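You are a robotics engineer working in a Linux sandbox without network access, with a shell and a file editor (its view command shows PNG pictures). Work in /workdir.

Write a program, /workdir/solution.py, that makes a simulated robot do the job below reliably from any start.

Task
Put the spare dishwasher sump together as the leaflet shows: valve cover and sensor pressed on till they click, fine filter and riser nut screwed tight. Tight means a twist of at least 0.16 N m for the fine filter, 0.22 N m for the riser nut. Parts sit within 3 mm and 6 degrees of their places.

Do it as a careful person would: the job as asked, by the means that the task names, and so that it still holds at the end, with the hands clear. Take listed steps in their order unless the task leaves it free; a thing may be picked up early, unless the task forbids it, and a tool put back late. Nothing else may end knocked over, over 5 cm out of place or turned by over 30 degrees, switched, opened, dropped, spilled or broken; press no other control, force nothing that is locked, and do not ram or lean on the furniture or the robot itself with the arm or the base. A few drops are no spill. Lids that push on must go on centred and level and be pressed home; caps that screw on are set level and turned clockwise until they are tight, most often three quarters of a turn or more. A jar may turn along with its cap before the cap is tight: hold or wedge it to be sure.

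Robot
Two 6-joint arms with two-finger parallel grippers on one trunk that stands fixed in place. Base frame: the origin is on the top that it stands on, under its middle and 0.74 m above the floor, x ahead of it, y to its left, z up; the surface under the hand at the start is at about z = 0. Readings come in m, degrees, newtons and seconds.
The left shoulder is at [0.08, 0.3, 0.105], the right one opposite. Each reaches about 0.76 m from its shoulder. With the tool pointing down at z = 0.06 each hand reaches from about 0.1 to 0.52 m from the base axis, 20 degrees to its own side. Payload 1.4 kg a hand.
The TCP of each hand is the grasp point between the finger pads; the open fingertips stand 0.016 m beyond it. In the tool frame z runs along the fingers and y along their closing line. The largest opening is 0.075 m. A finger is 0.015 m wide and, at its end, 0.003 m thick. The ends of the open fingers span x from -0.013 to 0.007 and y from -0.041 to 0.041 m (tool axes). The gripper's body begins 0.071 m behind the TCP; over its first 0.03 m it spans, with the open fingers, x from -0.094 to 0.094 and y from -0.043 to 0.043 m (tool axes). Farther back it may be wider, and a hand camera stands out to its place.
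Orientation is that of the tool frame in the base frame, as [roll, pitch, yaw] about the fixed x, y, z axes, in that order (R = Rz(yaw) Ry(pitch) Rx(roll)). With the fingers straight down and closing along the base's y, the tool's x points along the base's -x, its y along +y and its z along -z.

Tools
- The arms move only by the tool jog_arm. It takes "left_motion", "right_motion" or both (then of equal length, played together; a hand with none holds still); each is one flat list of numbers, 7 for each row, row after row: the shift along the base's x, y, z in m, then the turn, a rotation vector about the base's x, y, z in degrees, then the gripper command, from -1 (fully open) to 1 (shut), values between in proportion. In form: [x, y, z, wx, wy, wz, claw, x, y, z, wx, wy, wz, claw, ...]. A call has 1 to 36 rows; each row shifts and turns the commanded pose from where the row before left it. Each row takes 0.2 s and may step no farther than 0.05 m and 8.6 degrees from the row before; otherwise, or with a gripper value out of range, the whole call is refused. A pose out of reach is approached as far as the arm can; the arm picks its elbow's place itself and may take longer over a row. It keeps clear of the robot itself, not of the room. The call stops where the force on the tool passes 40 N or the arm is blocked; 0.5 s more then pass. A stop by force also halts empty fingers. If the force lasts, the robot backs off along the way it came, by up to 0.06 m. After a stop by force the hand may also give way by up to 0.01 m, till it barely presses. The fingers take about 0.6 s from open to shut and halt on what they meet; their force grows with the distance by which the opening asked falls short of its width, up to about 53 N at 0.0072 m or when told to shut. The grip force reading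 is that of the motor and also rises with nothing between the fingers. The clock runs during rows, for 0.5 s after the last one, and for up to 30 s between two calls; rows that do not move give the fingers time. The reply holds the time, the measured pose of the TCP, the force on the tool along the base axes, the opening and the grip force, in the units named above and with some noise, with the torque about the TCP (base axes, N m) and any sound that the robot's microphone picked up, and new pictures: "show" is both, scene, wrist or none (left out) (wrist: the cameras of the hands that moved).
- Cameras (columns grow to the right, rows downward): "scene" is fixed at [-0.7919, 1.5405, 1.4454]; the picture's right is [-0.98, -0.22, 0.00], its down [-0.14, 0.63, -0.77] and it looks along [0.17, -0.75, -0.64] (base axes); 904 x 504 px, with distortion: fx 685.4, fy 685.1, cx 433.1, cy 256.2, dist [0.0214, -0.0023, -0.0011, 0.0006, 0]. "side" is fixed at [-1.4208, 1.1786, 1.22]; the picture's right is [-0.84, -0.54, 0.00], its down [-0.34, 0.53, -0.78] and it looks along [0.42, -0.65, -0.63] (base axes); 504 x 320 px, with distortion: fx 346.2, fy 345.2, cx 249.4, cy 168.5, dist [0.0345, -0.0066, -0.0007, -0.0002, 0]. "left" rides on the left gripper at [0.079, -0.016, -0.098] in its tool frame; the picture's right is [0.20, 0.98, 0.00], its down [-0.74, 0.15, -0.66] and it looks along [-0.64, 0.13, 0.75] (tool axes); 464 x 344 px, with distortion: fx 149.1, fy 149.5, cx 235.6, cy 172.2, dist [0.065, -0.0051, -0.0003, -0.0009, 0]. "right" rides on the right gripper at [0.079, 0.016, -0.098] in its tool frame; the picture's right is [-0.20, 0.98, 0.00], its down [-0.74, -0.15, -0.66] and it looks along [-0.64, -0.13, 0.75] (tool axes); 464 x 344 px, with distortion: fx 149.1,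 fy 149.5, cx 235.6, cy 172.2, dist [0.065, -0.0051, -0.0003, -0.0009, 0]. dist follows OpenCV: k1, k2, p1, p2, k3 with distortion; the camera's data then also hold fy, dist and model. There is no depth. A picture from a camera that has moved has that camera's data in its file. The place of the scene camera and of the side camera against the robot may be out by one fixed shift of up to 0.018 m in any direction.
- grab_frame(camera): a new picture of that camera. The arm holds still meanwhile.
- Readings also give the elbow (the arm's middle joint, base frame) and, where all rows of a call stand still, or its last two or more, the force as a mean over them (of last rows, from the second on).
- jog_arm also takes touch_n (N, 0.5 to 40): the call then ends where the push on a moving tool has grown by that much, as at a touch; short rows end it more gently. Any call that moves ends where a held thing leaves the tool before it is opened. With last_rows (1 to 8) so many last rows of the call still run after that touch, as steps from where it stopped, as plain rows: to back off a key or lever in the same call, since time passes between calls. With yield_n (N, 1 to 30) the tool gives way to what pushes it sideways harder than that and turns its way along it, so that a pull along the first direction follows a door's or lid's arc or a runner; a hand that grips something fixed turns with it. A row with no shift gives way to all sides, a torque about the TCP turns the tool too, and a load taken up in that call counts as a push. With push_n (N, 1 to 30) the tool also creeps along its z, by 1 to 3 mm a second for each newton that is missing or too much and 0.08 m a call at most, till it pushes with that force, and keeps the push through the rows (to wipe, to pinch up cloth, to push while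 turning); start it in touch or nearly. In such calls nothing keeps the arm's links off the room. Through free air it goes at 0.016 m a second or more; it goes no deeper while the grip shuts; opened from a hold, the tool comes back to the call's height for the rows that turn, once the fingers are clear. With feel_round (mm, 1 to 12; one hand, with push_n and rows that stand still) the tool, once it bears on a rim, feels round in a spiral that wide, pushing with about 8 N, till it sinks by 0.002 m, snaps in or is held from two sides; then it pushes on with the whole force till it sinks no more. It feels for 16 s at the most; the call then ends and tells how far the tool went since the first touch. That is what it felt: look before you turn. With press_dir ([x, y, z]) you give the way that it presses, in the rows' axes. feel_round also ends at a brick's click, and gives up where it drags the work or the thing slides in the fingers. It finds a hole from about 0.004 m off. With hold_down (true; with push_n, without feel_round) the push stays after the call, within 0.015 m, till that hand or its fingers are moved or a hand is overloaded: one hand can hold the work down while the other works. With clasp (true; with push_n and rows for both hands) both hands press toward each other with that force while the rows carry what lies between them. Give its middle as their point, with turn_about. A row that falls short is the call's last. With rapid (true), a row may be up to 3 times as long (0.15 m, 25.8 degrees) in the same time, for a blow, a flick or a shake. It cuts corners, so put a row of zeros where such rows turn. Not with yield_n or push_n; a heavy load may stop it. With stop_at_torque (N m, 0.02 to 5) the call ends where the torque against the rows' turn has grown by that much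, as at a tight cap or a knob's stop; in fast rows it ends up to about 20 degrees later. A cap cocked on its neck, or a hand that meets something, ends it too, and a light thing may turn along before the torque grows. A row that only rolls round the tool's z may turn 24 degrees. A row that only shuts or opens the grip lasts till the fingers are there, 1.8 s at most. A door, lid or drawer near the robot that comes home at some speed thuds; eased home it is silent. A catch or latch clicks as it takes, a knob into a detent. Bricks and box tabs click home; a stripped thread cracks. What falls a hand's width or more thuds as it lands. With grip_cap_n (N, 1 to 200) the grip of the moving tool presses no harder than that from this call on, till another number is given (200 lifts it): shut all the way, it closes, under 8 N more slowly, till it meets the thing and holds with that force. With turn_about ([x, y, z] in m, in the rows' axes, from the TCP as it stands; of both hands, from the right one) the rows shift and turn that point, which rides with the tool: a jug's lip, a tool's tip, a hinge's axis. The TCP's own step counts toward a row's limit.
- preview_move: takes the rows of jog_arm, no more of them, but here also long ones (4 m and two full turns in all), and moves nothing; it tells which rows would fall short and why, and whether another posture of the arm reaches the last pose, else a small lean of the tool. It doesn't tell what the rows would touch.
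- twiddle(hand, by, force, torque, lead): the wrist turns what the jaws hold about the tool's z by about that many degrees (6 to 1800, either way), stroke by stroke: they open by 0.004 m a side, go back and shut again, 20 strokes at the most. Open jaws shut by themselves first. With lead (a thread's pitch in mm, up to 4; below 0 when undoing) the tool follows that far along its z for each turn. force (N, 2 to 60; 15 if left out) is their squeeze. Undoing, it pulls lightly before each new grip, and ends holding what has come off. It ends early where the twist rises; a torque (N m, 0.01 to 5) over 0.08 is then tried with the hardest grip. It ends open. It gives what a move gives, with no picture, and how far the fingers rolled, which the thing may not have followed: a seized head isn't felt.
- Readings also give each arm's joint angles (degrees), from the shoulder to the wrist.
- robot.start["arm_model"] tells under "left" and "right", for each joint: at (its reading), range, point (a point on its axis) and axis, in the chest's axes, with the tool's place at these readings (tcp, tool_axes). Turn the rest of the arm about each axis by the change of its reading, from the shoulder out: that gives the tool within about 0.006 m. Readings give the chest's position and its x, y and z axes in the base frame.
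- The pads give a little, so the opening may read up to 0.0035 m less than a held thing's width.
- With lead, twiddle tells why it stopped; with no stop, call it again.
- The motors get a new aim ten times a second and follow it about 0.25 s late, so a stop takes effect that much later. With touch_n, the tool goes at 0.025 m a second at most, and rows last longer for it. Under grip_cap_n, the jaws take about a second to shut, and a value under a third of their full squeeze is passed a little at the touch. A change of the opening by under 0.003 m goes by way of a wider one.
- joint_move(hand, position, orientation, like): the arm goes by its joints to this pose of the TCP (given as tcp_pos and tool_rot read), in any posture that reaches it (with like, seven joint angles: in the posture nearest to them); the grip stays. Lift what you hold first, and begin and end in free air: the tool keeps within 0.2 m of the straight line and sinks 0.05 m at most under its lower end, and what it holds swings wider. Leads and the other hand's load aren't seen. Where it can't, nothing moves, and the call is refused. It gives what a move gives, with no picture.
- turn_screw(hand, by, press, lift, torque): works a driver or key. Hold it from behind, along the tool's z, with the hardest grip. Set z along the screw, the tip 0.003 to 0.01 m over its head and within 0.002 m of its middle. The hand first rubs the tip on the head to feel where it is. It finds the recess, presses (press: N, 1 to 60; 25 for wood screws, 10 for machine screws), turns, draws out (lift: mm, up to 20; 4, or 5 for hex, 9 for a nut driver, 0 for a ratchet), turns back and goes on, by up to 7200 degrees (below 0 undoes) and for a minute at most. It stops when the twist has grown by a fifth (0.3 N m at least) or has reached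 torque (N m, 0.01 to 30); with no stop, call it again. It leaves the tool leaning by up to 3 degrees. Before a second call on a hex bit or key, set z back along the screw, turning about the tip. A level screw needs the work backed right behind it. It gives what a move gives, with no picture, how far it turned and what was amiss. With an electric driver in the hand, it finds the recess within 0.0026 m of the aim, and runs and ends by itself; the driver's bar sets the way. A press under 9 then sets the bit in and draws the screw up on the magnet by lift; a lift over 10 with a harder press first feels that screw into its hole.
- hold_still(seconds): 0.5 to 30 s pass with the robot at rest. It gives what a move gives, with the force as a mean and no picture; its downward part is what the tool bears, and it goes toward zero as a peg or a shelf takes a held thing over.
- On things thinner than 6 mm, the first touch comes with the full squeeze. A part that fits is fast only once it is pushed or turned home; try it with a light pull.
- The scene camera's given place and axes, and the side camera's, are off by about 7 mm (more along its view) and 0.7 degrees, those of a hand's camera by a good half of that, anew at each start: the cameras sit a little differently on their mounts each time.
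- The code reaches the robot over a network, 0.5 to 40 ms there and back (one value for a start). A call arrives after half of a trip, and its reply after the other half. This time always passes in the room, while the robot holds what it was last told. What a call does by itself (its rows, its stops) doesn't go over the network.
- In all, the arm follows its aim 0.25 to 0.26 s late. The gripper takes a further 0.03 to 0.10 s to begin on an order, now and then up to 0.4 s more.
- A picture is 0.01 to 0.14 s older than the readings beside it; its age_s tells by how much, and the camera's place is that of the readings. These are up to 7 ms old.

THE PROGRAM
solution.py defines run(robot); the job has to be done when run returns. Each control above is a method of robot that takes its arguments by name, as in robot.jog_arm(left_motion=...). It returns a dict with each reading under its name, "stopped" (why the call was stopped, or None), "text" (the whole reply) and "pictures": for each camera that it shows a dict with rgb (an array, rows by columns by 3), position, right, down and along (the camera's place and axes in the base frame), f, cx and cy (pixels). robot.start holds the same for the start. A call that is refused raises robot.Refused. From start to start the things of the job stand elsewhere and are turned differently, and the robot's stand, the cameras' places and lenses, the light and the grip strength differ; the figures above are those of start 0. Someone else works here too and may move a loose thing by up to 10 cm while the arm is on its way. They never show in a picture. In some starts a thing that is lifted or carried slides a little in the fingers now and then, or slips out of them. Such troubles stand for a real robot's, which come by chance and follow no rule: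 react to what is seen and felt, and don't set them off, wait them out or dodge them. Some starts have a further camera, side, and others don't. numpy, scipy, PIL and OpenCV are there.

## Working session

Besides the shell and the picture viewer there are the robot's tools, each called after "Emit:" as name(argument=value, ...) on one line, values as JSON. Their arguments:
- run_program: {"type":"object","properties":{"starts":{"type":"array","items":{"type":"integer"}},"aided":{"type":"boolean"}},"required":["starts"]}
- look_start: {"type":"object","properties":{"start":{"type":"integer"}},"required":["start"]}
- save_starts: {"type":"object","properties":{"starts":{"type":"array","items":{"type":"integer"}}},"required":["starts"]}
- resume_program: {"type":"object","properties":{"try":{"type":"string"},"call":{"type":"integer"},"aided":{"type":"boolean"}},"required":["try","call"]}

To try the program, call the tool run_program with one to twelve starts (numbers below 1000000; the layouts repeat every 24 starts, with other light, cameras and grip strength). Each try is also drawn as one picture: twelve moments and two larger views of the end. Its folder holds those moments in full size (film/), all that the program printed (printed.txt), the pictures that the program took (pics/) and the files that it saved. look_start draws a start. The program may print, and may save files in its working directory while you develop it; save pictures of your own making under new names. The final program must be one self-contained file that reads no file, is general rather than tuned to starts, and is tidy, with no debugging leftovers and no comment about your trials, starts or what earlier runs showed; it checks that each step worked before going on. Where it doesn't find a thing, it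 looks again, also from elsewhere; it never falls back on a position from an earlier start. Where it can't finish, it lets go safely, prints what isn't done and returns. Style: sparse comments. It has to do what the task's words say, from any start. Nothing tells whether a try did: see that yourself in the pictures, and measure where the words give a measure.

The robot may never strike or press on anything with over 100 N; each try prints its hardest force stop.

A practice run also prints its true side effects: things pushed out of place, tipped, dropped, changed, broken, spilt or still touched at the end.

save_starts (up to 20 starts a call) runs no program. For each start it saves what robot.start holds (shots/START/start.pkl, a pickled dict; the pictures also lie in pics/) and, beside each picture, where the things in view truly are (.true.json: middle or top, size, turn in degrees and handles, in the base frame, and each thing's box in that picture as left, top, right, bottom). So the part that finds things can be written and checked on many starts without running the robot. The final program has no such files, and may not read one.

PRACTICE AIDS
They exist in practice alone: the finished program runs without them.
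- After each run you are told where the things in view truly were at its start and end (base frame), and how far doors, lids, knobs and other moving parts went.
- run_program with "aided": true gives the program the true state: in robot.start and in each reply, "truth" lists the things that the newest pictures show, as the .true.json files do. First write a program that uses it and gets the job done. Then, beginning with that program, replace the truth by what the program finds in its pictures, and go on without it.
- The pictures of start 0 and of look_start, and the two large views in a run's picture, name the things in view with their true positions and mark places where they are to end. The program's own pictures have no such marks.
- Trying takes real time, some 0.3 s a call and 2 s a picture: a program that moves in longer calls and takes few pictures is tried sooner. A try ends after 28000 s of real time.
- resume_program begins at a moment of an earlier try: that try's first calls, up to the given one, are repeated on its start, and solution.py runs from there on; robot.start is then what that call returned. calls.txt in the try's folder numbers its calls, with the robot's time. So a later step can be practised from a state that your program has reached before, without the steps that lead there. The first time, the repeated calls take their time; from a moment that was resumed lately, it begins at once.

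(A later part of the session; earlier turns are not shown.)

```bash
cd /workdir && cat src/00_base.py src/10_linkage.py src/40_robot.py
```

```text
"""Assembles the spare dishwasher sump with two arms and their hand cameras."""
from collections import namedtuple
from contextlib import suppress
from copy import copy
from functools import cached_property, reduce
from itertools import product

import cv2
import numpy as np
from numpy.linalg import inv, norm
from scipy.sparse import csr_matrix
from scipy.spatial.transform import Rotation

UP = np.array([0.0, 0.0, 1.0])
DOWN = np.diag([-1.0, 1.0, -1.0])
BENCH = (-0.04, -0.72), (0.58, 0.72)
SPHERE = np.array([p / norm(p) for p in product((-1, 0, 1), repeat=3) if any(p)])
rad, deg = np.radians, np.degrees


class Trouble(Exception):
    pass


class NoWay(Trouble):
    pass


def rot(v):
    return cv2.Rodrigues(np.array(v, float))[0]


def rotvec(R):
    return Rotation.from_matrix(R.reshape(-1, 3, 3)).as_rotvec().reshape(R.shape[:-1])


def mended(R):
    return Rotation.from_matrix(R).as_matrix()


def frame(p=(0, 0, 0), R=None):
    T = np.eye(4)
    T[:3, 3] = p
    if R is not None:
        T[:3, :3] = R
    return T


def twist(x):
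    return frame(x[:3], rot(x[3:]))


def tipped(degrees):
    return rot([0, rad(degrees), 0])


def flat(p, yaw=0.0):
    return frame(p, rot(UP * yaw))


def nudged(T, x):
    """T shifted by x[:3] and turned about its own origin by x[3:], both in the outer axes."""
    return frame(T[:3, 3] + x[:3], rot(x[3:]) @ T[:3, :3])


def offset(A, B):
    turn = rotvec(B[..., :3, :3] @ A[..., :3, :3].swapaxes(-1, -2))
    return np.concatenate([B[..., :3, 3] - A[..., :3, 3], turn], -1)


def carry(T, P):
    P = np.asarray(P)
    return P @ T[..., :3, :3].swapaxes(-1, -2) + (T[..., None, :3, 3] if P.ndim > 1 else T[..., :3, 3])


def hand_pose(p, yaw=0.0, pitch=0.0, roll=0.0):
    """Fingers down, the camera looking along yaw; pitch swings the fingers the way it looks."""
    return frame(p, rot(UP * yaw) @ rot([0, -pitch, 0]) @ rot([roll, 0, 0]) @ DOWN)


def backed(hand, distance):
    """The hand's pose moved upward, within the plane of its fingers."""
    across = hand[:3, 1]
    return frame(distance * unit(UP - across[2] * across)) @ hand


def heading(T):
    return np.arctan2(T[1, 0], T[0, 0])


def hand_yaw(T):
    return np.arctan2(-T[..., 0, 1], T[..., 1, 1])


def wrap(a, period=2 * np.pi):
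    return (a + period / 2) % period - period / 2


def unit(v):
    return v / np.maximum(norm(v, axis=-1, keepdims=True), 1e-12)


def cross(a, b):
    return a[..., [1, 2, 0]] * b[..., [2, 0, 1]] - a[..., [2, 0, 1]] * b[..., [1, 2, 0]]


def skew(v):
    return cross(np.eye(3), v[..., None, :])


def blur(image, sigma):
    return cv2.GaussianBlur(image, (0, 0), sigma)


def sample(image, uv, how=cv2.INTER_LINEAR, border=cv2.BORDER_REPLICATE):
    uv = np.asarray(uv, np.float32)
    out = cv2.remap(image, uv.reshape(-1, uv.shape[-2], 2), None, how, borderMode=border)
    return out.reshape(uv.shape[:-1] + image.shape[2:])
class Linkage:
    """An arm's kinematics, and the errors that lie between its readings and its true pose."""

    JOINTS = [0, 1, 3, 4, 5, 6]
    # joint offsets, pose of the foot, sag of three joints, seat of the camera
    SPREAD = np.repeat([0.006, 0.06, 0.015, 0.015, 0.005, 0.005, 0.005, 0.006], [1, 5, 3, 2, 1, 3, 3, 3])

    def __init__(self, start, side):
        model, chest = start["arm_model"][side], np.array(start["chest position"])
        axes, points, zero, limits = (np.array(model[key], float)[self.JOINTS]
                                      for key in ("axis", "point", "at", "range"))
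        self.side, self.sign = side, 1 if side == "left" else -1
        self.axes, self.points = unit(axes), points + chest
        # a nearly straight elbow cannot be steered
        limits[2, 0] = max(limits[2, 0], 14)
        self.zero, self.limits = rad(zero), rad(limits)
        self.tool = frame(model["tcp"] + chest, mended(np.transpose(model["tool_axes"])))
        self.foot = self.points[0] * [1, 1, 0]
        self.screws = np.zeros((6, 4, 4))
        self.screws[:, :3, :3] = skew(self.axes)
        self.screws[:, :3, 3] = cross(self.points, self.axes)
        self.seat = inv(self.reading(start)) @ camera_pose(start["pictures"][side])
        self.errors = np.zeros(len(self.SPREAD))

    def reading(self, reply):
        turn = Rotation.from_euler("xyz", reply[self.side + "_tool_rot"], degrees=True)
        return frame(reply[self.side + "_tcp_pos"], turn.as_matrix())

    def angles(self, reply):
        near = rad(np.array(reply[self.side + "_joint angles"])[self.JOINTS])
        return self.solve(self.reading(reply), near, self.chain)[0]

    @property
    def mount(self):
        return nudged(self.seat, self.errors[15:])

    def chain(self, q, T=np.eye(4)):
        """The tool's pose as it is read, and a point and the axis of each joint."""
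        T = np.broadcast_to(T, q.shape[:-1] + (4, 4))
        points, axes = [], []
        for j, S in enumerate(self.screws):
            points.append(T[..., :3, :3] @ self.points[j] + T[..., :3, 3])
            axes.append(T[..., :3, :3] @ self.axes[j])
            a = (q[..., j] - self.zero[j])[..., None, None]
            T = T @ (np.eye(4) + np.sin(a) * S + (1 - np.cos(a)) * (S @ S))
        return T @ self.tool, np.stack(points, -2), np.stack(axes, -2)

    def weight(self, q):
        """The torque that the arm's weight puts on the shoulder, elbow and wrist."""
        T, points, axes = self.chain(q)
        middles = np.concatenate([(points[..., 1:4, :] + points[..., 2:5, :]) / 2,
                                  points[..., 5:, :] + 0.03 * T[..., None, :3, 2]], -2)
        pulls = np.outer([-13.7, -9.8, -4.4, -10.8], UP)
        return np.stack([(cross(middles[..., j:, :] - points[..., j + 1, None, :], pulls[j:])
                          * axes[..., j + 1, None, :]).sum((-1, -2)) for j in range(3)], -1)

    def true_chain(self, q):
        bent = q + self.errors[:6]
        bent[..., 1:4] += self.errors[12:15] * self.weight(q)
        return self.chain(bent, frame(self.foot) @ twist(self.errors[6:12]) @ frame(-self.foot))

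    def true(self, q):
        return self.true_chain(q)[0]

    def solve(self, goal, near=None, chain=None):
        """The joint readings at which the tool truly has these poses, and whether there are any."""
        if near is None:
            wrist = goal[..., :3, :] @ [-0.044, 0, -0.165, 1] - self.foot
            bearing = np.arctan2(wrist[..., 1], wrist[..., 0])
            near = np.tile(rad([0.0, 20, 80, 70, 90, 0]), bearing.shape + (1,))
            near[..., 0] = bearing * np.sign(self.axes[0, 2])
            near[..., 5] = wrap(hand_yaw(goal) - bearing) * np.sign(self.axes[5, 2])
        q = np.broadcast_to(near, goal.shape[:-2] + (6,)).copy()
        for _ in range(16):
            T, points, axes = (chain or self.true_chain)(q)
            miss = offset(T, goal) * [1, 1, 1, 0.2, 0.2, 0.2]
            if np.abs(miss).max() < 1e-6:
                break
            J = np.concatenate([cross(axes, T[..., None, :3, 3] - points), 0.2 * axes], -1)
            step = np.linalg.solve(J @ J.swapaxes(-1, -2) + 1e-5 * np.eye(6), J @ miss[..., None])[..., 0]
            q += step / np.maximum(1, np.abs(step).max(-1, keepdims=True) / 0.4)
        return q, norm(miss, axis=-1) < 1e-4

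    def reach(self, goal, near=None):
        """Like solve, but the tool leans outward as far as the wrist's limit asks."""
        goal = goal.copy()
        for _ in range(8):
            near, found = self.solve(goal, near)
            excess = np.clip(near[..., 3:4] - self.limits[3, 1] + rad(3), 0, 0.4)
            if excess.max() < 0.005:
                break
            lean = Rotation.from_rotvec(-0.6 * excess * self.chain(near)[2][..., 3, :])
            goal[..., :3, :3] = lean.as_matrix() @ goal[..., :3, :3]
        return near, found & (self.slack(near) > rad(1.5))

    def slack(self, q):
        return np.minimum(q - self.limits[:, 0], self.limits[:, 1] - q).min(-1)

    def sensitivity(self, q):
        """How the camera's pose changes with each of the errors."""
        T, points, axes = self.true_chain(q)
        eye, zero, R = carry(T, self.mount[:3, 3]), np.zeros((3, 3)), T[:3, :3]
        joints = np.c_[cross(axes, eye - points), axes].T
        foot = np.block([[np.eye(3), -skew(eye - self.foot)], [zero, np.eye(3)]])
        return np.c_[joints, foot, joints[:, 1:4] * self.weight(q), np.block([[R, zero], [zero, R]])]

    def body(self, q, width, load=None):
        """Balls that cover the links, the hand and what it holds: their middles and radii."""
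        T, points, axes = self.true_chain(q)
        shares = np.linspace(0, 1, 5)[:, None]
        links = [points[..., j, None, :] * (1 - shares) + points[..., j + 1, None, :] * shares for j in (1, 2)]
        links.append(points[..., 4:5, :] + 0.02 * self.sign * axes[..., 4:5, :])
        hand = [(x, y, -0.08, 0.022) for x in (-0.08, -0.044, -0.008) for y in (-0.04, 0, 0.04)]
        hand += [(-0.044, 0, z, 0.038) for z in (-0.115, -0.15, -0.19)]
        hand += [(*self.seat[:3, 3] + [0.005, 0, -0.006], 0.03), (0.03, 0, -0.117, 0.018)]
        hand += [(*p, 0.006 * (cut[0] < -0.055)) for cut in FINGER for way in (-1, 1) for p in finger_cut(cut, width, way, 3 + (cut[0] < -0.01))]
        hand += [(*p, 0.002) for cut in (FINGER[2:-1] + FINGER[3:]) / 2 for way in (-1, 1) for p in finger_cut(cut, width, way, 1)]
        hand = np.array(hand if load is None else hand + list(load))
        return np.concatenate(links + [carry(T, hand[:, :3])], -2), np.r_[[0.048] * 11, hand[:, 3]]
OPEN = 0.075
CRUISE = 0.135
CLUTTER = Solid((-100, 1000), (-1000, 1000), (0, 68))
# Changes of the joint angles midway along a route: the arm drawn in more and more, then an assortment.
DETOURS = np.vstack([np.outer(np.linspace(0, 0.75, 6), [0, -1, 1, 0, 0, 0]),
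                     np.random.default_rng(0).normal([0, -0.2, 0.1, 0, 0, 0], [0.2, 0.2, 0.2, 0.25, 0.15, 0.7], (30, 6))])


class Arm(Linkage):
    def __init__(self, start, side):
        super().__init__(start, side)
        self.cast = colour_cast(start["pictures"][side])
        self.opening, self.held, self.load, self.stance = OPEN, None, None, None
        self.note(start)

    def note(self, reply):
        self.q, self.width = self.angles(reply), reply[self.side + "_grip_width"]
        self.force = np.array(reply[self.side + "_contact_force"])
        self.torque = np.array(reply[self.side + "_wrist_torque"])

    @property
    def pose(self):
        return self.true(self.q)

    def line(self, goal, q=None):
        """Joint angles along the straight way to this pose."""
        q = self.q if q is None else q
        start = self.true(q)
        way = offset(start, goal)
        path = [q]
        for share in np.linspace(0, 1, 2 + int(max(norm(way[:3]) / 0.012, norm(way[3:]) / 0.15)))[1:]:
            q, found = self.reach(nudged(start, share * way), q)
            if not found:
                break
            path.append(q)

    def pace(self, path, speed):
        """How many rows it takes up to each point of the path."""
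        poses = self.chain(path)[0]
        steps = offset(poses[:-1], poses[1:])
        effort = np.maximum(norm(steps[:, :3], axis=1) / (0.2 * speed), norm(steps[:, 3:], axis=1) / rad(7.5))
        return np.r_[0, np.cumsum(effort + 1e-6)]

    def rows(self, path, speed, count=None):
        path = np.vstack([self.q, path])
        pace = self.pace(path, speed)
        count = count or int(pace[-1]) + 1
        steps = np.minimum(1, 0.3 + 0.35 * np.minimum(np.arange(count + 2), np.arange(count + 2)[::-1]))
        steps = steps if count > 2 else np.ones(count)
        at = np.r_[0, np.cumsum(steps)] * pace[-1] / steps.sum()
        return self.steps(np.transpose([np.interp(at, pace, joint) for joint in path.T]))

    def steps(self, path):
        """One row from each of these postures to the next."""
        poses = self.chain(path)[0]
        moves = offset(poses[:-1], poses[1:])
        return np.c_[moves[:, :3], deg(moves[:, 3:]), np.full(len(moves), 1 - 2 * self.opening / OPEN)]

    def still(self, count=1):
        return np.tile([0, 0, 0, 0, 0, 0, 1 - 2 * self.opening / OPEN], (count, 1))


class Rig:
    """The two arms: moves that keep clear of what is known to stand about, and pictures."""

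    def __init__(self, robot):
        self.robot, self.reply, self.heard = robot, robot.start, ""
        self.aim, self.setbacks = (None, None), []
        self.arms = [Arm(robot.start, side) for side in ("left", "right")]
        self.furniture = [drum(45, (0, 900))] + [Solid((20, 100), (-105, 105), (0, 8)).at(frame(arm.foot * [0, 1, 0]))
                                                 for arm in self.arms]

    def other(self, arm):
        return self.arms[arm is self.arms[0]]

    def jog(self, motions, **options):
        for first in range(0, max(map(len, motions.values())), 36):
            calls = {arm.side + "_motion": rows[first:first + 36].ravel().tolist() for arm, rows in motions.items()}
            self.reply = self.robot.jog_arm(**calls, **options)
            self.heard += self.reply.get("heard") or ""
            for arm in self.arms:
                arm.note(self.reply)
            if self.reply["stopped"] and not options: note('STOP', self.reply["stopped"])
            if "would meet" in self.reply["text"]:
                raise NoWay("an arm would have met the robot itself")
            if "left the tool" in self.reply["text"]:
                raise Trouble("it has slipped out of the fingers")
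            if self.reply["stopped"]:
                break
        return self.reply["stopped"]

    def follow(self, arm, path, speed=0.2, **options):
        return self.jog({arm: arm.rows(path, speed)}, **options)

    def glide(self, arm, goal, speed=0.06, **options):
        return self.follow(arm, arm.line(goal), speed, **options)

    def wiggle(self, arm, offsets, **options):
        """Takes the tool through these offsets from where it is, a row each."""
        poses = np.array([arm.pose] + [nudged(arm.pose, x) for x in offsets])
        return self.jog({arm: arm.steps(arm.solve(poses, arm.q)[0])}, **options)

    def settle(self, arm, goal):
        """Edges the tool on until the soft joints have brought it to the goal."""
        for _ in range(4):
            miss = offset(arm.pose, goal)
            if norm(miss[:2]) < 0.0007 and abs(miss[2]) < 0.001 and norm(miss[3:]) < 0.01 or arm.force[2] > 4:
                break
            self.glide(arm, goal)

    def lower(self, arm, goal):
        """Takes the tool down to the goal or onto what it meets; the joints' friction alone does not end it."""
        for _ in range(4):
            height, touched = arm.pose[2, 3], self.glide(arm, goal, touch_n=7)
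            if not touched or height - arm.pose[2, 3] < 0.0008:
                break
        if offset(goal, arm.pose)[2] > 0.015 and not touched:
            raise NoWay(f"the {arm.side} arm does not get down there")
        return offset(goal, arm.pose)[2]

    def rise(self, arm, height):
        return self.glide(arm, backed(arm.pose, height), 0.08)

    def spread(self, arm, opening):
        arm.opening = min(opening, OPEN)
        self.jog({arm: arm.still(2)})

    def squeeze(self, arm, force):
        arm.opening = 0.0
        self.jog({arm: arm.still(2)}, grip_cap_n=force)

    def snap(self, *arms):
        self.jog({arm: arm.still() for arm in arms}, show="wrist")
        return [View(arm, self.arms, self.reply) for arm in arms]

    def obstacles(self):
        return self.furniture

    def gaps(self, arm, q, solids, width=None, load=None):
        """How far each bit of the arm stays from these solids, and from the robot's own bases and links."""
        middles, radii = arm.body(q, arm.width if width is None else width, load)
        hand = middles[..., 10:, :]
        bases = [drum(68, (0, 150)).at(frame(a.foot)) for a in self.arms]
        own = norm(hand[..., :15, None, :] - middles[..., None, :5, :], axis=-1).min(-1) - radii[10:25] - 0.04
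        return np.concatenate([gap(solids + bases, hand) - radii[10:], own,
                               gap(solids + [drum(78, (0, 900))], middles[..., 2:10, :]) - radii[2:10]], -1)

    def room(self, arm, q, solids):
        other = self.other(arm)
        (middles, radii), (balls, sizes) = arm.body(q, arm.width), other.body(other.q, other.width)
        apart = norm(middles[..., :25, None, :] - balls[:25], axis=-1) - radii[:25, None] - sizes[:25] - 0.01
        return np.minimum(self.gaps(arm, q, solids, load=arm.load).min(-1), apart.min((-1, -2)))

    def route(self, arm, goal):
        """Joint angles from here to the goal: straight if that is free, else up, across and down."""
        straight, solids = np.linspace(arm.q, goal, 12), self.obstacles()
        room = self.room(arm, straight, solids)
        if np.abs(goal - arm.q).max() < 0.12 and room.min() > min(0.01, room[0], room[-1]) - 0.001:
            return straight
        best, enough = (-1, None), np.clip(min(room[0], room[-1]) - 0.002, 0.006, 0.012)
        fading, bulge = np.clip(np.linspace(1.2, -4, 28), 0, 1), np.interp(range(28), [0, 8, 19, 27], [0, 1, 1, 0])
        low, high = np.maximum(arm.limits[:, 0] + rad(3), [-9, -9, 0.7, -9, -9, -9]), arm.limits[:, 1] - rad(3)
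        heights = 0, CRUISE - 0.03, CRUISE, CRUISE + 0.03, CRUISE + 0.07
        for bends, height in [*product([DETOURS[:1]], heights), *product([DETOURS], heights[2:])]:
            up, down = (arm.line(frame(UP * max(0, height - T[2, 3])) @ T, q) for q in (arm.q, goal) for T in [arm.true(q)])
            direct = np.linspace(up[-1], down[-1], 28)
            across = np.clip(direct + bulge[:, None] * bends[:, None], np.minimum(low, direct), np.maximum(high, direct))
            room, over = self.room(arm, across, solids), self.gaps(arm, across, [CLUTTER], load=arm.load).min(-1)
            room = (room + np.maximum(0.004 - room[0, [0, -1]], 0) @ [fading, fading[::-1]]).min(1)
            merit = np.minimum(room, 0.015) + 0.3 * np.minimum(over, 0.012).mean(1) - 0.003 * norm(bends, axis=1)
            i = np.argmax(merit - 2 * (room < 0.002))
            if room[i] >= 0.002 and merit[i] > best[0]:
                best = merit[i], np.vstack([up, across[i], down[::-1]])
            if min(room[i], over[i].min()) > enough:
                return np.vstack([up, across[i], down[::-1]])
        if best[1] is None:
            raise NoWay(f"the {arm.side} arm finds no free way")
        return best[1]

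    def travel(self, arm, goal):
        if self.follow(arm, self.route(arm, goal), 0.2 if arm.load is None else 0.13):
            raise Trouble(f"the {arm.side} arm met something on its way")
        if np.abs(goal - arm.q).max() > 0.2:
            raise NoWay(f"the {arm.side} arm does not get there")

    def park(self, arm):
        spots = np.array([hand_pose(arm.foot + [0.17 * np.cos(a), 0.17 * np.sin(a), 0.2], a, 0.4)
                          for a in arm.sign * rad([30, 15, 0, -15, -30])])
        q, found = arm.reach(spots)
        goal = q[np.argmax(np.minimum(self.room(arm, q, self.obstacles()), 0.03) - ~found)]
        if np.abs(goal - arm.q).max() > 0.05:
            self.travel(arm, goal)

    def claim(self, arm, goal):
        """Takes the arm there, after the other has made way."""
        self.park(self.other(arm))
        self.travel(arm, goal)

    def approach(self, arm, pose, near):
        goal, found = arm.reach(pose, near)
        self.aim = arm, pose
        if not found:
            raise NoWay(f"the {arm.side} arm does not reach")
        self.claim(arm, goal)

    def viewpoints(self, point, count=2, heights=(0.125,), screens=()):
        """Free postures from which the point shows well, from sides as different as can be."""
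        options = []
        for arm in self.arms:
            goals = np.array([hand_pose((*point[:2] + ahead * np.array([np.cos(yaw), np.sin(yaw)]), height), yaw)
                              for yaw, ahead, height in product(rad(range(0, 360, 20)), (0.05, 0.0, -0.06, -0.13), heights)])
            q, found = arm.reach(goals)
            found &= self.gaps(arm, q, self.obstacles(), OPEN).min(-1) > 0.016
            for angles, camera in zip(q[found], arm.true(q[found]) @ arm.mount):
                sight = point - camera[:3, 3]
                x, y, z = sight @ camera[:3, :3]
                if z > 0 and abs(x) < z and -0.9 * z < y < -0.15 * z:
                    blocked = hidden(screens, point[None], camera[:3, 3], 0.003)[0]
                    options.append([norm(sight) + 0.1 * norm(camera[:2, 2]) + 0.2 * blocked, unit(sight), arm, angles])
        chosen = []
        while options and len(chosen) < count:
            options.sort(key=lambda option: -option[0])
            _, sight, arm, angles = options.pop()
            chosen.append((arm, angles))
            for option in options:
                option[0] += 0.1 * max(0, 1 - norm(option[1] - sight) / 0.6)
        return chosen
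```

```bash
cd /workdir && cat src/50_scene.py src/60_handling.py
```

```text
# Poses of the left hand (place, yaw, pitch, roll) that show the bench and bend every joint; the right one mirrors them.
SURVEY = [((0.3, 0.21, 0.135), -20, 0, 0), ((0.31, 0.2, 0.135), 70, 0, 0), ((0.22, 0.19, 0.15), 55, 0, 0),
          ((0.21, 0.225, 0.13), -10, 0, -28), ((0.25, 0.17, 0.17), -35, 28, 0), ((0.2, 0.2, 0.125), -35, 0, 28),
          ((0.18, 0.15, 0.105), -55, 0, 0), ((0.22, 0.19, 0.15), -135, 0, 0), ((0.3, 0.2, 0.135), -110, -25, 0)]
TABLE = Solid((-2000, 2000), (-2000, 2000), (-100, 0))
ON_TABLE = [0.004, 0.004, 0.0007, 0.003, 0.003, 0.03]


class Scene(Rig):
    """What stands where on the bench, as the hand cameras have seen it."""

    def __init__(self, robot):
        super().__init__(robot)
        self.parts = parts()
        self.seal, self.plate = self.parts[0], self.parts[4]
        self.sump, self.walls, self.cloths, self.trays = None, [], [], {}
        self.views = [View(arm, self.arms, robot.start) for arm in self.arms]

    def things(self, *but):
        solids = [] if self.sump is None else SUMP.at(self.sump)
        for shape, pose in [*self.trays.items()] + [(p.shape, p.pose) for p in self.parts if p not in but]:
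            solids += [] if pose is None else shape.at(pose)
        return solids

    def obstacles(self, *but):
        return self.furniture + self.walls + self.cloths + self.things(*but) + [TABLE]

    def screens(self, point, *but):
        return nearby(self.things(*but) + self.cloths, point, 0.15)

    def tour(self, stops):
        """Takes a picture from each of these postures that can be reached."""
        views = []
        for arm in self.arms[::-1]:
            postures = [q for owner, q in stops if owner is arm]
            while postures:
                q = postures.pop(int(np.argmin([np.abs(q - arm.q).max() for q in postures])))
                with suppress(NoWay):
                    self.claim(arm, q)
                    views += self.snap(arm)
        return views

    def sweep(self):
        x, y = self.sump[:2, 3]
        places = (-0.16, -0.36), (0.06, -0.33), (-0.15, -0.15), (0.08, -0.15), (0, 0), (-0.1, 0.25), (0.06, 0.25)
        return self.tour([stop for dx, dy in places for stop in self.viewpoints(np.array([x + dx, y + dy, 0.01]))])

    def survey(self):
        for (x, y, z), yaw, pitch, roll in SURVEY:
            goals = {a: hand_pose((x, a.sign * y, z), *rad([a.sign * yaw, pitch, a.sign * roll])) for a in self.arms}
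            paths = {arm: np.linspace(arm.q, arm.reach(goal)[0], 20) for arm, goal in goals.items()}
            count = max(int(arm.pace(path, 0.2)[-1]) + 1 for arm, path in paths.items())
            if self.jog({arm: arm.rows(path, 0.2, count) for arm, path in paths.items()}):
                raise Trouble("an arm met something while looking round")
            self.views += self.snap(*self.arms)
        calibrate(self.arms, self.views, True)
        self.sump = fit(SUMP, search(SUMP, self.views), self.views[4:], ON_TABLE).pose
        self.walls = [walls(self.views, self.things())]
        self.views += self.sweep()
        calibrate(self.arms, self.views, False)
        self.chart(self.views)
        if any(part.pose is None for part in self.parts):
            self.take_stock(self.sweep())

    def chart(self, views):
        """Places everything that these views show."""
        self.sump = fit(SUMP, self.sump, closest(views, self.sump[:3, 3] + 0.05 * UP, count=10), ON_TABLE).pose
        self.trays = {shape: tray(views, paint) for paint, shape in TRAYS}
        self.walls, self.cloths = [walls(views, self.things())], [cloth(views, paint) for paint in CLOTHS.values()]
        self.take_stock(views)

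    def take_stock(self, views):
        """Looks in these views for the loose parts that are missing, or no longer where they were."""
        for part in sorted(self.parts, key=lambda part: -part.shape.radius):
            if not part.done and (part.pose is None or self.gone(part, views)):
                self.spot(part, views)
                if part.pose is not None and self.gone(part, views):
                    part.pose = None

    def gone(self, part, views):
        """Whether the last of these views that shows the part's place well shows nothing of it there."""
        screens, skin = self.screens(part.middle, part), carry(part.pose, part.shape.skin)
        clear = [view for view in views if norm(view.eye - part.middle) < 0.35 and view.shows(skin, screens).mean() > 0.7]
        return bool(clear) and part is not self.plate and painted(part, part.pose, clear[-1:], screens) < 0.1

    def find_sump(self):
        """Looks where the sump is now; what is fitted goes with it."""
        places = {part: inv(self.sump) @ part.pose for part in self.parts if part.done}

        def match(pose):
            pose = flat(pose[:3, 3] * [1, 1, 0], heading(self.sump) + wrap(heading(pose) - heading(self.sump), np.pi))
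            screens = [solid for part, place in places.items() for solid in part.shape.at(pose @ place)]
            return fit(SUMP, pose, closest(views, pose[:3, 3] + 0.05 * UP, count=10), ON_TABLE, screens=screens)

        views = self.tour(self.viewpoints(self.sump[:3, 3] + 0.05 * UP, heights=[0.14]))
        seen = match(self.sump)
        if seen.share < 0.5:
            views += self.sweep()
            guesses = self.sump, search(SUMP, views), search(self.plate.shape, views, self.plate.home[2, 3])
            seen = max(map(match, guesses), key=lambda seen: seen.share)
        note('find_sump', round(seen.share, 2), 1000 * offset(self.sump, seen.pose))
        if seen.share < 0.35:
            raise Trouble("the sump is nowhere to be seen")
        self.sump = seen.pose
        for part, place in places.items():
            part.pose = self.sump @ place

    def close_ups(self, part, point):
        near = min(0.125, 0.04 + 1.3 * max(part.shape.height, 2 * part.shape.radius))
        return self.tour(self.viewpoints(point, 3, {near, 0.125}, self.screens(point)))

    def find(self, part, point):
        """Looks for the part round this point, then all over the bench, then closely at the likeliest spot."""
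        part.pose, place = None, carry(self.sump @ part.home, UP * part.shape.height / 2)
        views = self.close_ups(part, point)
        if part is not self.plate and norm((point - place)[:2]) < 0.05:
            with suppress(Trouble):
                self.perch(part, closest(views, place, count=1), 0.58)
        self.take_stock(views)
        if any(other.pose is None for other in self.parts):
            self.take_stock(views + self.sweep())
        if part.pose is None and part.glimpse is not None:
            self.take_stock(self.close_ups(part, part.glimpse))
        note('find', part.name, None if part.pose is None else (1000 * part.middle, part.tilt))
        if part.pose is None:
            raise Trouble(f"the {part.name} is nowhere to be seen")

    def sump_in(self, views, screens=()):
        """Where the sump is as the hand that took these views sees it."""
        screens = [*screens] + [solid for part in self.parts if part.pose is not None for solid in part.shape.at(part.pose)]
        seen = fit(SUMP, self.sump, views, ON_TABLE, (4, 2, 1.5), screens)
        note('sump', round(seen.share, 2), 1000 * offset(self.sump, seen.pose))
        if seen.share < 0.4:
            raise Trouble("the sump is not where it was")
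        return seen.pose

    def perch(self, part, views, least=0.45):
        """Sets how high and how level the part sits at its place."""
        sump = self.sump_in(views)
        home, screens = sump @ part.home, self.screens(sump[:3, 3], part)
        fits = [fit(part.shape, frame(UP * z) @ home, views, [0.0007, 0.0007, 0.002] + [0.015 + 4 * z] * 3, (4, 2, 1.5), screens)
                for z in np.arange(0, part.entry - part.home[2, 3], 0.003)[:11]]
        seen = max(fits, key=lambda seen: seen.share - 10 * seen.pose[2, 3])
        note('place', part.name, round(seen.share, 2), 1000 * offset(home, seen.pose), tru(self, part.name),
             part is self.plate or round(painted(part, seen.pose, views, screens), 2))
        if seen.share < least or part.paint is not PLAIN and painted(part, seen.pose, views, screens) < 0.3:
            raise Trouble("it is not at its place")
        part.pose = self.sump @ inv(sump) @ seen.pose

    def floor(self, P):
        """The height of what a thing at these points would rest on."""
        heights = [0 * P[..., 0]]
        for shape, pose in [*self.trays.items(), (SUMP, self.sump), (self.plate.shape, self.plate.pose)]:
            if pose is not None:
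                base = shape.solids[0].at(pose)
                heights.append(base.top * (base.gap(P * [1, 1, 0] + UP * base.pose[2, 3]) < 0.0005))
        return np.max(heights, 0)

    def rested(self, part, pose):
        """The pose put flat on the table or tray, if it is nearly so."""
        lowest = carry(pose, part.shape.skin)[:, 2].min()
        floor, tilt = self.floor(pose[:3, 3]), np.arccos(np.clip(pose[2, 2], -1, 1))
        if abs(wrap(tilt, np.pi)) < 0.15 and part is not self.plate:
            pose = nudged(pose, np.r_[0, 0, 0, cross(pose[:3, 2], UP) * np.sign(pose[2, 2])])
            lowest = carry(pose, part.shape.skin)[:, 2].min()
        return frame(UP * (floor - lowest)) @ pose if lowest < floor + 0.0035 and part is not self.plate else pose

    def spot(self, part, views):
        """Sets the part's pose from these views, or to None."""
        colourless = part.paint[0] == PLAIN[0]
        part.pose, part.glimpse, best = None, None, -1.0
        if part is self.plate:
            for pose in (search(part.shape, views, height) for height in (0.016, 0.072)):
                screens = self.screens(pose[:3, 3])
                found = fit(part.shape, pose, closest(views, pose[:3, 3] + 0.02 * UP, screens, 8),
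                            [0.005, 0.005, 0.006, 0.06, 0.06, 0.04], (6, 4, 2, 1.5), screens)
                if found.share > 0.55:
                    part.pose = found.pose
                    break
            return
        grid, known = lattice(*BENCH, 0.003), self.walls + [drum(60, (0, 900)), Solid((-900, 0), (-900, 900), (0, 900))]
        grid[..., 2] = self.floor(grid)
        known += [heap for paint, heap in zip(CLOTHS, self.cloths) if paint is part.paint]
        if colourless:
            known += self.things() + [Solid((-62, 62), (-92, 92), (0, 200)).at(self.sump)]
            known += [Solid((-200, 50), (-115, 115), (0, 200)).at(frame(arm.foot)) for arm in self.arms]
            known += [] if self.plate.pose is None else [Solid((-57, 57), (-87, 87), (-30, 90)).at(self.plate.pose)]
        leaning = (25, 55) + (125, 155) * (180 in part.rests)
        for lift, leeway, tilts, doubt in ((0, 0.001, part.rests, 0), (0.01, 0.005, part.rests, 0.04),
                                           (0.006, 0.006, leaning, 0.08), (0.025, 0.006, part.rests, 0.1)):
            for point in blobs(part, views, grid + UP * lift, known)[:2 if tilts is leaning else 4]:
                screens = self.screens(point, part)
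                near = closest(views, point + UP * part.shape.height, screens)
                found = stance(part, point, near, screens, leeway, tilts)
                free = gap(known, carry(found.pose, UP * part.shape.height / 2)) > 0.004
                note('spot', part.name, lift, 1000 * point, round(found.share, 2), round(painted(part, found.pose, near, screens), 2), found.pose[2, 2])
                margin = found.share - doubt - (0.55 if colourless else 0.45)
                if margin > best and free and painted(part, found.pose, near, screens) > 0.35:
                    part.pose, part.glimpse, best = self.rested(part, found.pose) if margin > 0 else None, point, margin
                if best > 0.07:
                    return
Way = namedtuple("Way", "cost arm hold hand q opening")
HOVER, PLAY = 0.032, 0.012
SHALLOW, RIGHTING = np.r_[-35:36:7], np.r_[-57:-44:3, 45:58:3]
STEEP = np.r_[-147:-134:3, -126:-53:12, 54:127:12, 135:148:3]


class Handler(Scene):
    """Plans grasps and moves parts about."""

    def ways(self, part, poses, holds, lift=HOVER, extra=0.0, opening=None):
        """For each arm and hold, the easiest way to have the part in one of these poses."""
        hands = poses[:, None] @ holds
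        solids = nearby([s for s in self.obstacles(part) if s not in self.cloths], poses[0, :3, 3], 0.3)
        width = part.width if holds[0, 2, 2] < -np.cos(rad(TOPPLED)) else 2 * part.shape.radius
        ways, opening = [], min(OPEN, opening or width + PLAY)
        for arm in self.arms:
            q, found = arm.solve(hands)
            found &= arm.slack(q) > rad(3)
            cost = np.full(found.shape, np.inf)
            if found.any():
                above, reached = arm.reach(frame(UP * lift) @ hands[found], q[found])
                gaps = self.gaps(arm, np.array([q[found], above]), solids, opening).min(0)
                soft = self.gaps(arm, q[found], self.cloths, opening)
                lean = norm(offset(arm.true(above), hands[found])[:, 3:], axis=1)
                strain = np.exp(-arm.slack(q[found]) / 0.1) + 8 * lean + 2 * (1 + hands[found][:, 2, 2])
                crowding = 0.05 * (np.exp(-gaps / 0.005) + np.exp(-np.maximum(soft, -0.012) / 0.008)).sum(1)
                for failed in (pose for owner, pose in self.setbacks if owner is arm):
                    apart = offset(failed, arm.true(above))
                    strain += (norm(apart[:, :3], axis=1) < 0.02) * (0.3 + (norm(apart[:, 3:], axis=1) < 0.4))
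                cost[found] = np.where(reached & (gaps.min(1) > 0.0003) & (lean < 0.25), strain + crowding, np.inf)
            cost += np.reshape(extra, (-1, 1))
            ways += [Way(cost[i, j], arm, holds[j], hands[i, j], q[i, j], opening) for j, i in enumerate(cost.argmin(0))]
        return ways

    def homeward(self, part):
        """The holds with which the part can be put in its place, and the ways to do so."""
        holds = part.holds(SHALLOW if isinstance(part.shape, Ball) else [0])
        homes = part.spins(self.sump @ part.home) @ part.drop
        ways = self.ways(part, homes, holds, part.entry + 0.008 - homes[0, 2, 3])
        # the wrist needs play to straighten what it holds
        return holds, [way if way.q[3] < way.arm.limits[3, 1] - rad(7.5) else way._replace(cost=np.inf) for way in ways]

    def clearings(self, part, near):
        """Level spots with room for the part and a hand, the handiest for both arms first."""
        if part is self.plate:
            return [pose[:3, 3] + UP * 0.014 for pose in self.trays.values() if pose is not None][::-1]
        points = lattice((0.12, -0.5), (0.42, 0.5), 0.02, 0.007).reshape(-1, 3)
        standing = [solid for solid in self.obstacles(part) if isinstance(solid, Heap) or solid.top > 0.005]
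        room = gap(standing, points) - part.shape.radius
        reach = np.max([norm(points - arm.foot, axis=1) for arm in self.arms], 0)
        merit = np.minimum(room, 0.04) - 0.5 * np.maximum(reach - 0.37, 0) - 0.02 * norm(points - near, axis=1)
        spots = []
        for i in np.argsort(-merit):
            if room[i] > 0.015 and len(spots) < 8 and all(norm(points[i] - spot) > 0.04 for spot in spots):
                spots.append(np.r_[points[i, :2], self.floor(points[i])])
        return spots

    def stopover(self, part, rest, tilts, onward):
        """Ways to pick the part and to set it down, resting thus, where the onward step is easy."""
        holds, options = part.holds(tilts), []
        picks = self.ways(part, part.spins(part.pose), holds)
        leans = range(-18, 19, 3) if abs(part.tilt - rest) > TOPPLED else [0]
        for spot in self.clearings(part, part.middle) if min(pick.cost for pick in picks) < np.inf else []:
            poses, extra = [], []
            for yaw, tilt in product(rad(range(0, 360, 15)), {rest, -rest}):
                if yaw == 0 or part.folds <= 2 or rest:
                    cost = onward(part.laid(spot, yaw, tipped(tilt)))
                poses += [part.laid(spot, yaw, tipped(tilt + lean)) for lean in leans]
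                extra += [cost + 0.3 * abs(lean) for lean in leans]
            pair = cheapest(picks, self.ways(part, np.array(poses), holds, extra=extra))
            if price(pair) < np.inf:
                options.append([way._replace(hold=inv(part.pose) @ pair[0].hand) for way in pair])
            if len(options) > 2:
                break
        return min(options, key=price, default=None)

    def plan(self, part):
        """Ways to pick the part and to put it down, and whether that is at its place or a stopover."""
        holds, homes = self.homeward(part)

        def direct(pose):
            return cheapest(self.ways(part, part.spins(pose), holds), homes)

        def fitting(pose):
            return price(direct(pose))

        def righting(pose):
            return min(way.cost for way in self.ways(part, part.spins(pose), part.holds(RIGHTING)))

        pair = None
        if part.tilt < TOPPLED:
            if fitting(part.pose) < np.inf:
                return *direct(part.pose), True
            pair = self.stopover(part, 0, SHALLOW, fitting)
        elif len(part.rests) > 1:
            pair = self.stopover(part, 0, RIGHTING, fitting) or self.stopover(part, part.rests[1], STEEP, righting)
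        return pair and (*pair, False)

    def pick(self, part, way, slide=np.zeros(3)):
        """Takes the part this way, coming in and going out by the slide; tells whether it was still there."""
        arm, part.pose = way.arm, way.hand @ inv(way.hold)
        arm.opening = way.opening
        self.approach(arm, frame(slide + UP * HOVER) @ way.hand, way.q)
        seen = fit(part.shape, part.pose, self.snap(arm), [0.004, 0.004, 0.0003, 0.002, 0.002, 0.03],
                   (6, 3, 1.5), self.screens(part.middle, part))
        note('hover', part.name, round(seen.share, 2), 1000 * offset(part.pose, seen.pose))
        if seen.share > 0.35:
            part.pose = seen.pose
        elif norm(part.middle - part.unseen_at) > 0.005:
            part.unseen_at = part.middle
            self.find(part, part.middle)
            return False
        hand = part.pose @ way.hold
        self.glide(arm, frame(slide) @ backed(hand, 0.014))
        self.settle(arm, frame(slide) @ backed(hand, 0.014))
        self.lower(arm, frame(slide) @ hand)
        note('down', 1000 * offset(arm.pose, hand))
        if offset(hand, arm.pose)[2] < 0.007 and slide.any():
            self.glide(arm, hand, 0.025)
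        self.settle(arm, hand)
        if offset(hand, arm.pose)[2] > 0.005:
            raise Trouble("the fingers came down on something")
        height = arm.pose[2, 3]
        self.grasp(arm, part.squeeze)
        note('grip', arm.width, self.reply[arm.side + '_grip_force'], 1000 * offset(arm.pose, hand))
        if norm(offset(hand, arm.pose)[:2]) > 0.007:
            raise Trouble("the fingers caught something else")
        # a hand that rises as it shuts may or may not take the part along
        held = inv(arm.pose) @ frame(UP * max(0, arm.pose[2, 3] - height) / 2) @ part.pose
        held[1, 3] -= (held @ way.hold)[1, 3]
        arm.stance, wedged = part.pose[:3, :3], self.wedged(part)
        self.take(arm, part, held)
        if wedged and not slide.any():
            note('wedged')
            self.wiggle(arm, [(0, 0, 0.0006 * k, 0, 0, 0.18 * np.sin(k * np.pi / 4)) for k in range(1, 21)])
        if slide.any() and self.glide(arm, frame(slide + UP * 0.003) @ hand, 0.03) or self.rise(arm, HOVER):
            raise Trouble("it did not come along")
        return True

    def wedged(self, part):
        """Whether the part stands against something that might come up with it unless it is twisted out."""
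        flank = carry(part.pose, part.shape.skin) + 0.003 * UP
        return part.tilt < 20 and part not in (self.seal, self.plate) and gap(self.things(part), flank).min() < 0.001

    def grasp(self, arm, force):
        opening = arm.opening
        self.squeeze(arm, force)
        if not max(0.003, opening - PLAY - 0.0045) < arm.width < opening - 0.002:
            raise Trouble("the fingers missed it")

    def take(self, arm, part, held):
        part.pose, arm.held = None, held
        arm.load = np.c_[carry(held, part.shape.skin), 0 * part.shape.skin[:, 0]]

    def inspect(self, arm, part):
        """Notes how the part sits in the fingers, in which it may have slid; returns the view if it shows there."""
        views = self.snap(arm)
        if arm.width < min(0.4 * part.width, 0.004):
            raise Trouble("it has slipped out of the fingers")
        fits = [fit(part.shape, frame(-UP * slide) @ arm.pose @ arm.held, views, [0.0015, 0.001, 0.001, 0.04, 0.06, 0.03],
                    (4, 2, 1.5), about=arm.pose @ frame(UP * (TIP - part.depth))) for slide in (0, -0.003, 0.003, 0.006, 0.009)]
        seen = max(fits, key=lambda seen: seen.odds + 7 * (seen is fits[0]))
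        note('inhand', round(seen.share, 2), 1000 * offset(arm.held, inv(arm.pose) @ seen.pose), arm.width, slid(self, arm, part, seen.pose))
        if seen.share > 0.3:
            self.take(arm, part, inv(arm.pose) @ seen.pose)
            return views

    def release(self, arm, part):
        part.pose, arm.held, arm.load = arm.pose @ arm.held, None, None
        self.spread(arm, arm.width + 0.009)

    def set_down(self, part, way):
        arm, pose = way.arm, way.hand @ inv(way.hold)
        self.approach(arm, frame(UP * HOVER) @ way.hand, way.q)
        self.inspect(arm, part)
        hand = pose @ inv(arm.held)
        if self.gaps(arm, arm.solve(hand, way.q)[0], [TABLE]).min() < 0:
            hand = frame((pose - way.hand @ arm.held)[:3, 3]) @ way.hand
        self.glide(arm, frame(UP * 0.012) @ hand)
        early = self.lower(arm, frame(-UP * 0.0015) @ hand) > 0.004
        note('setdown', 1000 * offset(hand, arm.pose), part.name, tru(self, part.name))
        self.release(arm, part)
        self.rise(arm, HOVER)
        if part.tilt < 3 and arm.stance[2, 2] > 0.99 and not early:
            part.pose = self.rested(part, part.pose)
        else:
            self.find(part, part.middle)

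    def lay_aside(self, arm, part):
        """Sets the held part down as it lay before, wherever there is room for it."""
        for spot in self.clearings(part, arm.pose[:3, 3]):
            yaws, lifts = np.transpose(list(product(rad(range(0, 360, 15)), (0, 0.003, 0.008))))
            poses = np.array([part.laid(spot + UP * lift, yaw, arm.stance) for yaw, lift in zip(yaws, lifts)])
            way = self.ways(part, poses, inv(arm.held)[None], HOVER, 2000 * lifts, arm.width + PLAY)[self.arms.index(arm)]
            if way.cost < np.inf:
                return self.set_down(part, way)
        raise Trouble(f"there is no room to set the {part.name} down")

    def covered(self, part):
        """Whether a cloth may hang over the part."""
        rim = carry(part.pose, part.shape.skin) * [1, 1, 0] + UP * ((part.pose @ part.grip)[2, 3] + 0.01)
        return part is not self.plate and gap(self.cloths, rim).min() < 0.003

    def extract(self, part):
        """Takes the part out of a tight spot by any grip that fits, and lays it aside."""
        skin, covered, options = carry(part.pose, part.shape.skin), self.covered(part), []
        levels = [max(skin[:, 2].min() + 0.0025, part.middle[2] - 0.004)]
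        if part.tilt < 20 and part.shape.height > 0.03 or part.tilt > 25 and part is self.seal:
            levels.append(skin[:, 2].max() - 0.009)
        for yaw, play, level in product(heading(part.pose) + rad(range(0, 360, 15)), (0.005, 0.011), levels):
            (ahead, side, _), gripped = rot(UP * yaw).T, skin[skin[:, 2] > level]
            width, before, after = (np.ptp(gripped @ rot(UP * (yaw + turn))[:, 1]) for turn in (0, -0.1, 0.1))
            if width + play > OPEN:
                continue
            tip = (gripped @ ahead).mean() * ahead + ((gripped @ side).max() - width / 2) * side + UP * (level + 0.004)
            holds = inv(part.pose) @ [hand_pose(tip, yaw, pitch) @ frame(UP * (0.004 - TIP)) for pitch in rad([0, -20, 20])]
            extra = 0.003 / play + max(0, 4 * (abs(after - before) + 2 * width - before - after) / width)
            ends = self.ways(part, part.pose[None], holds, extra=extra, opening=width + play)
            if not covered:
                options += [(way.cost, way, np.zeros(3)) for way in ends]
            for slide in np.outer([-0.03, -0.018, 0.018, 0.03] * bool(covered), ahead):
                gain = (gap(self.cloths, skin + slide) - gap(self.cloths, skin)).mean() / norm(slide)
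                if gain > 0.3 and gap(self.things(part), skin + slide + UP * 0.002).min() > 0.001:
                    starts = self.ways(part, (frame(slide) @ part.pose)[None], holds, opening=width + play)
                    options += [(end.cost + 2 * start.cost - 4 * gain, end, slide) for start, end in zip(starts, ends)]
        cost, way, slide = min(options, key=lambda option: option[0], default=(np.inf, None, None))
        if cost == np.inf:
            raise Trouble("no hand can take it from where it lies")
        note('extract', cost, way.opening, deg(hand_yaw(way.hand)), slide * 1000)
        if self.pick(part, way, slide):
            self.lay_aside(way.arm, part)


def price(pair):
    return pair[0].cost + pair[1].cost


def cheapest(picks, puts):
    return min(zip(picks, puts), key=price)
```

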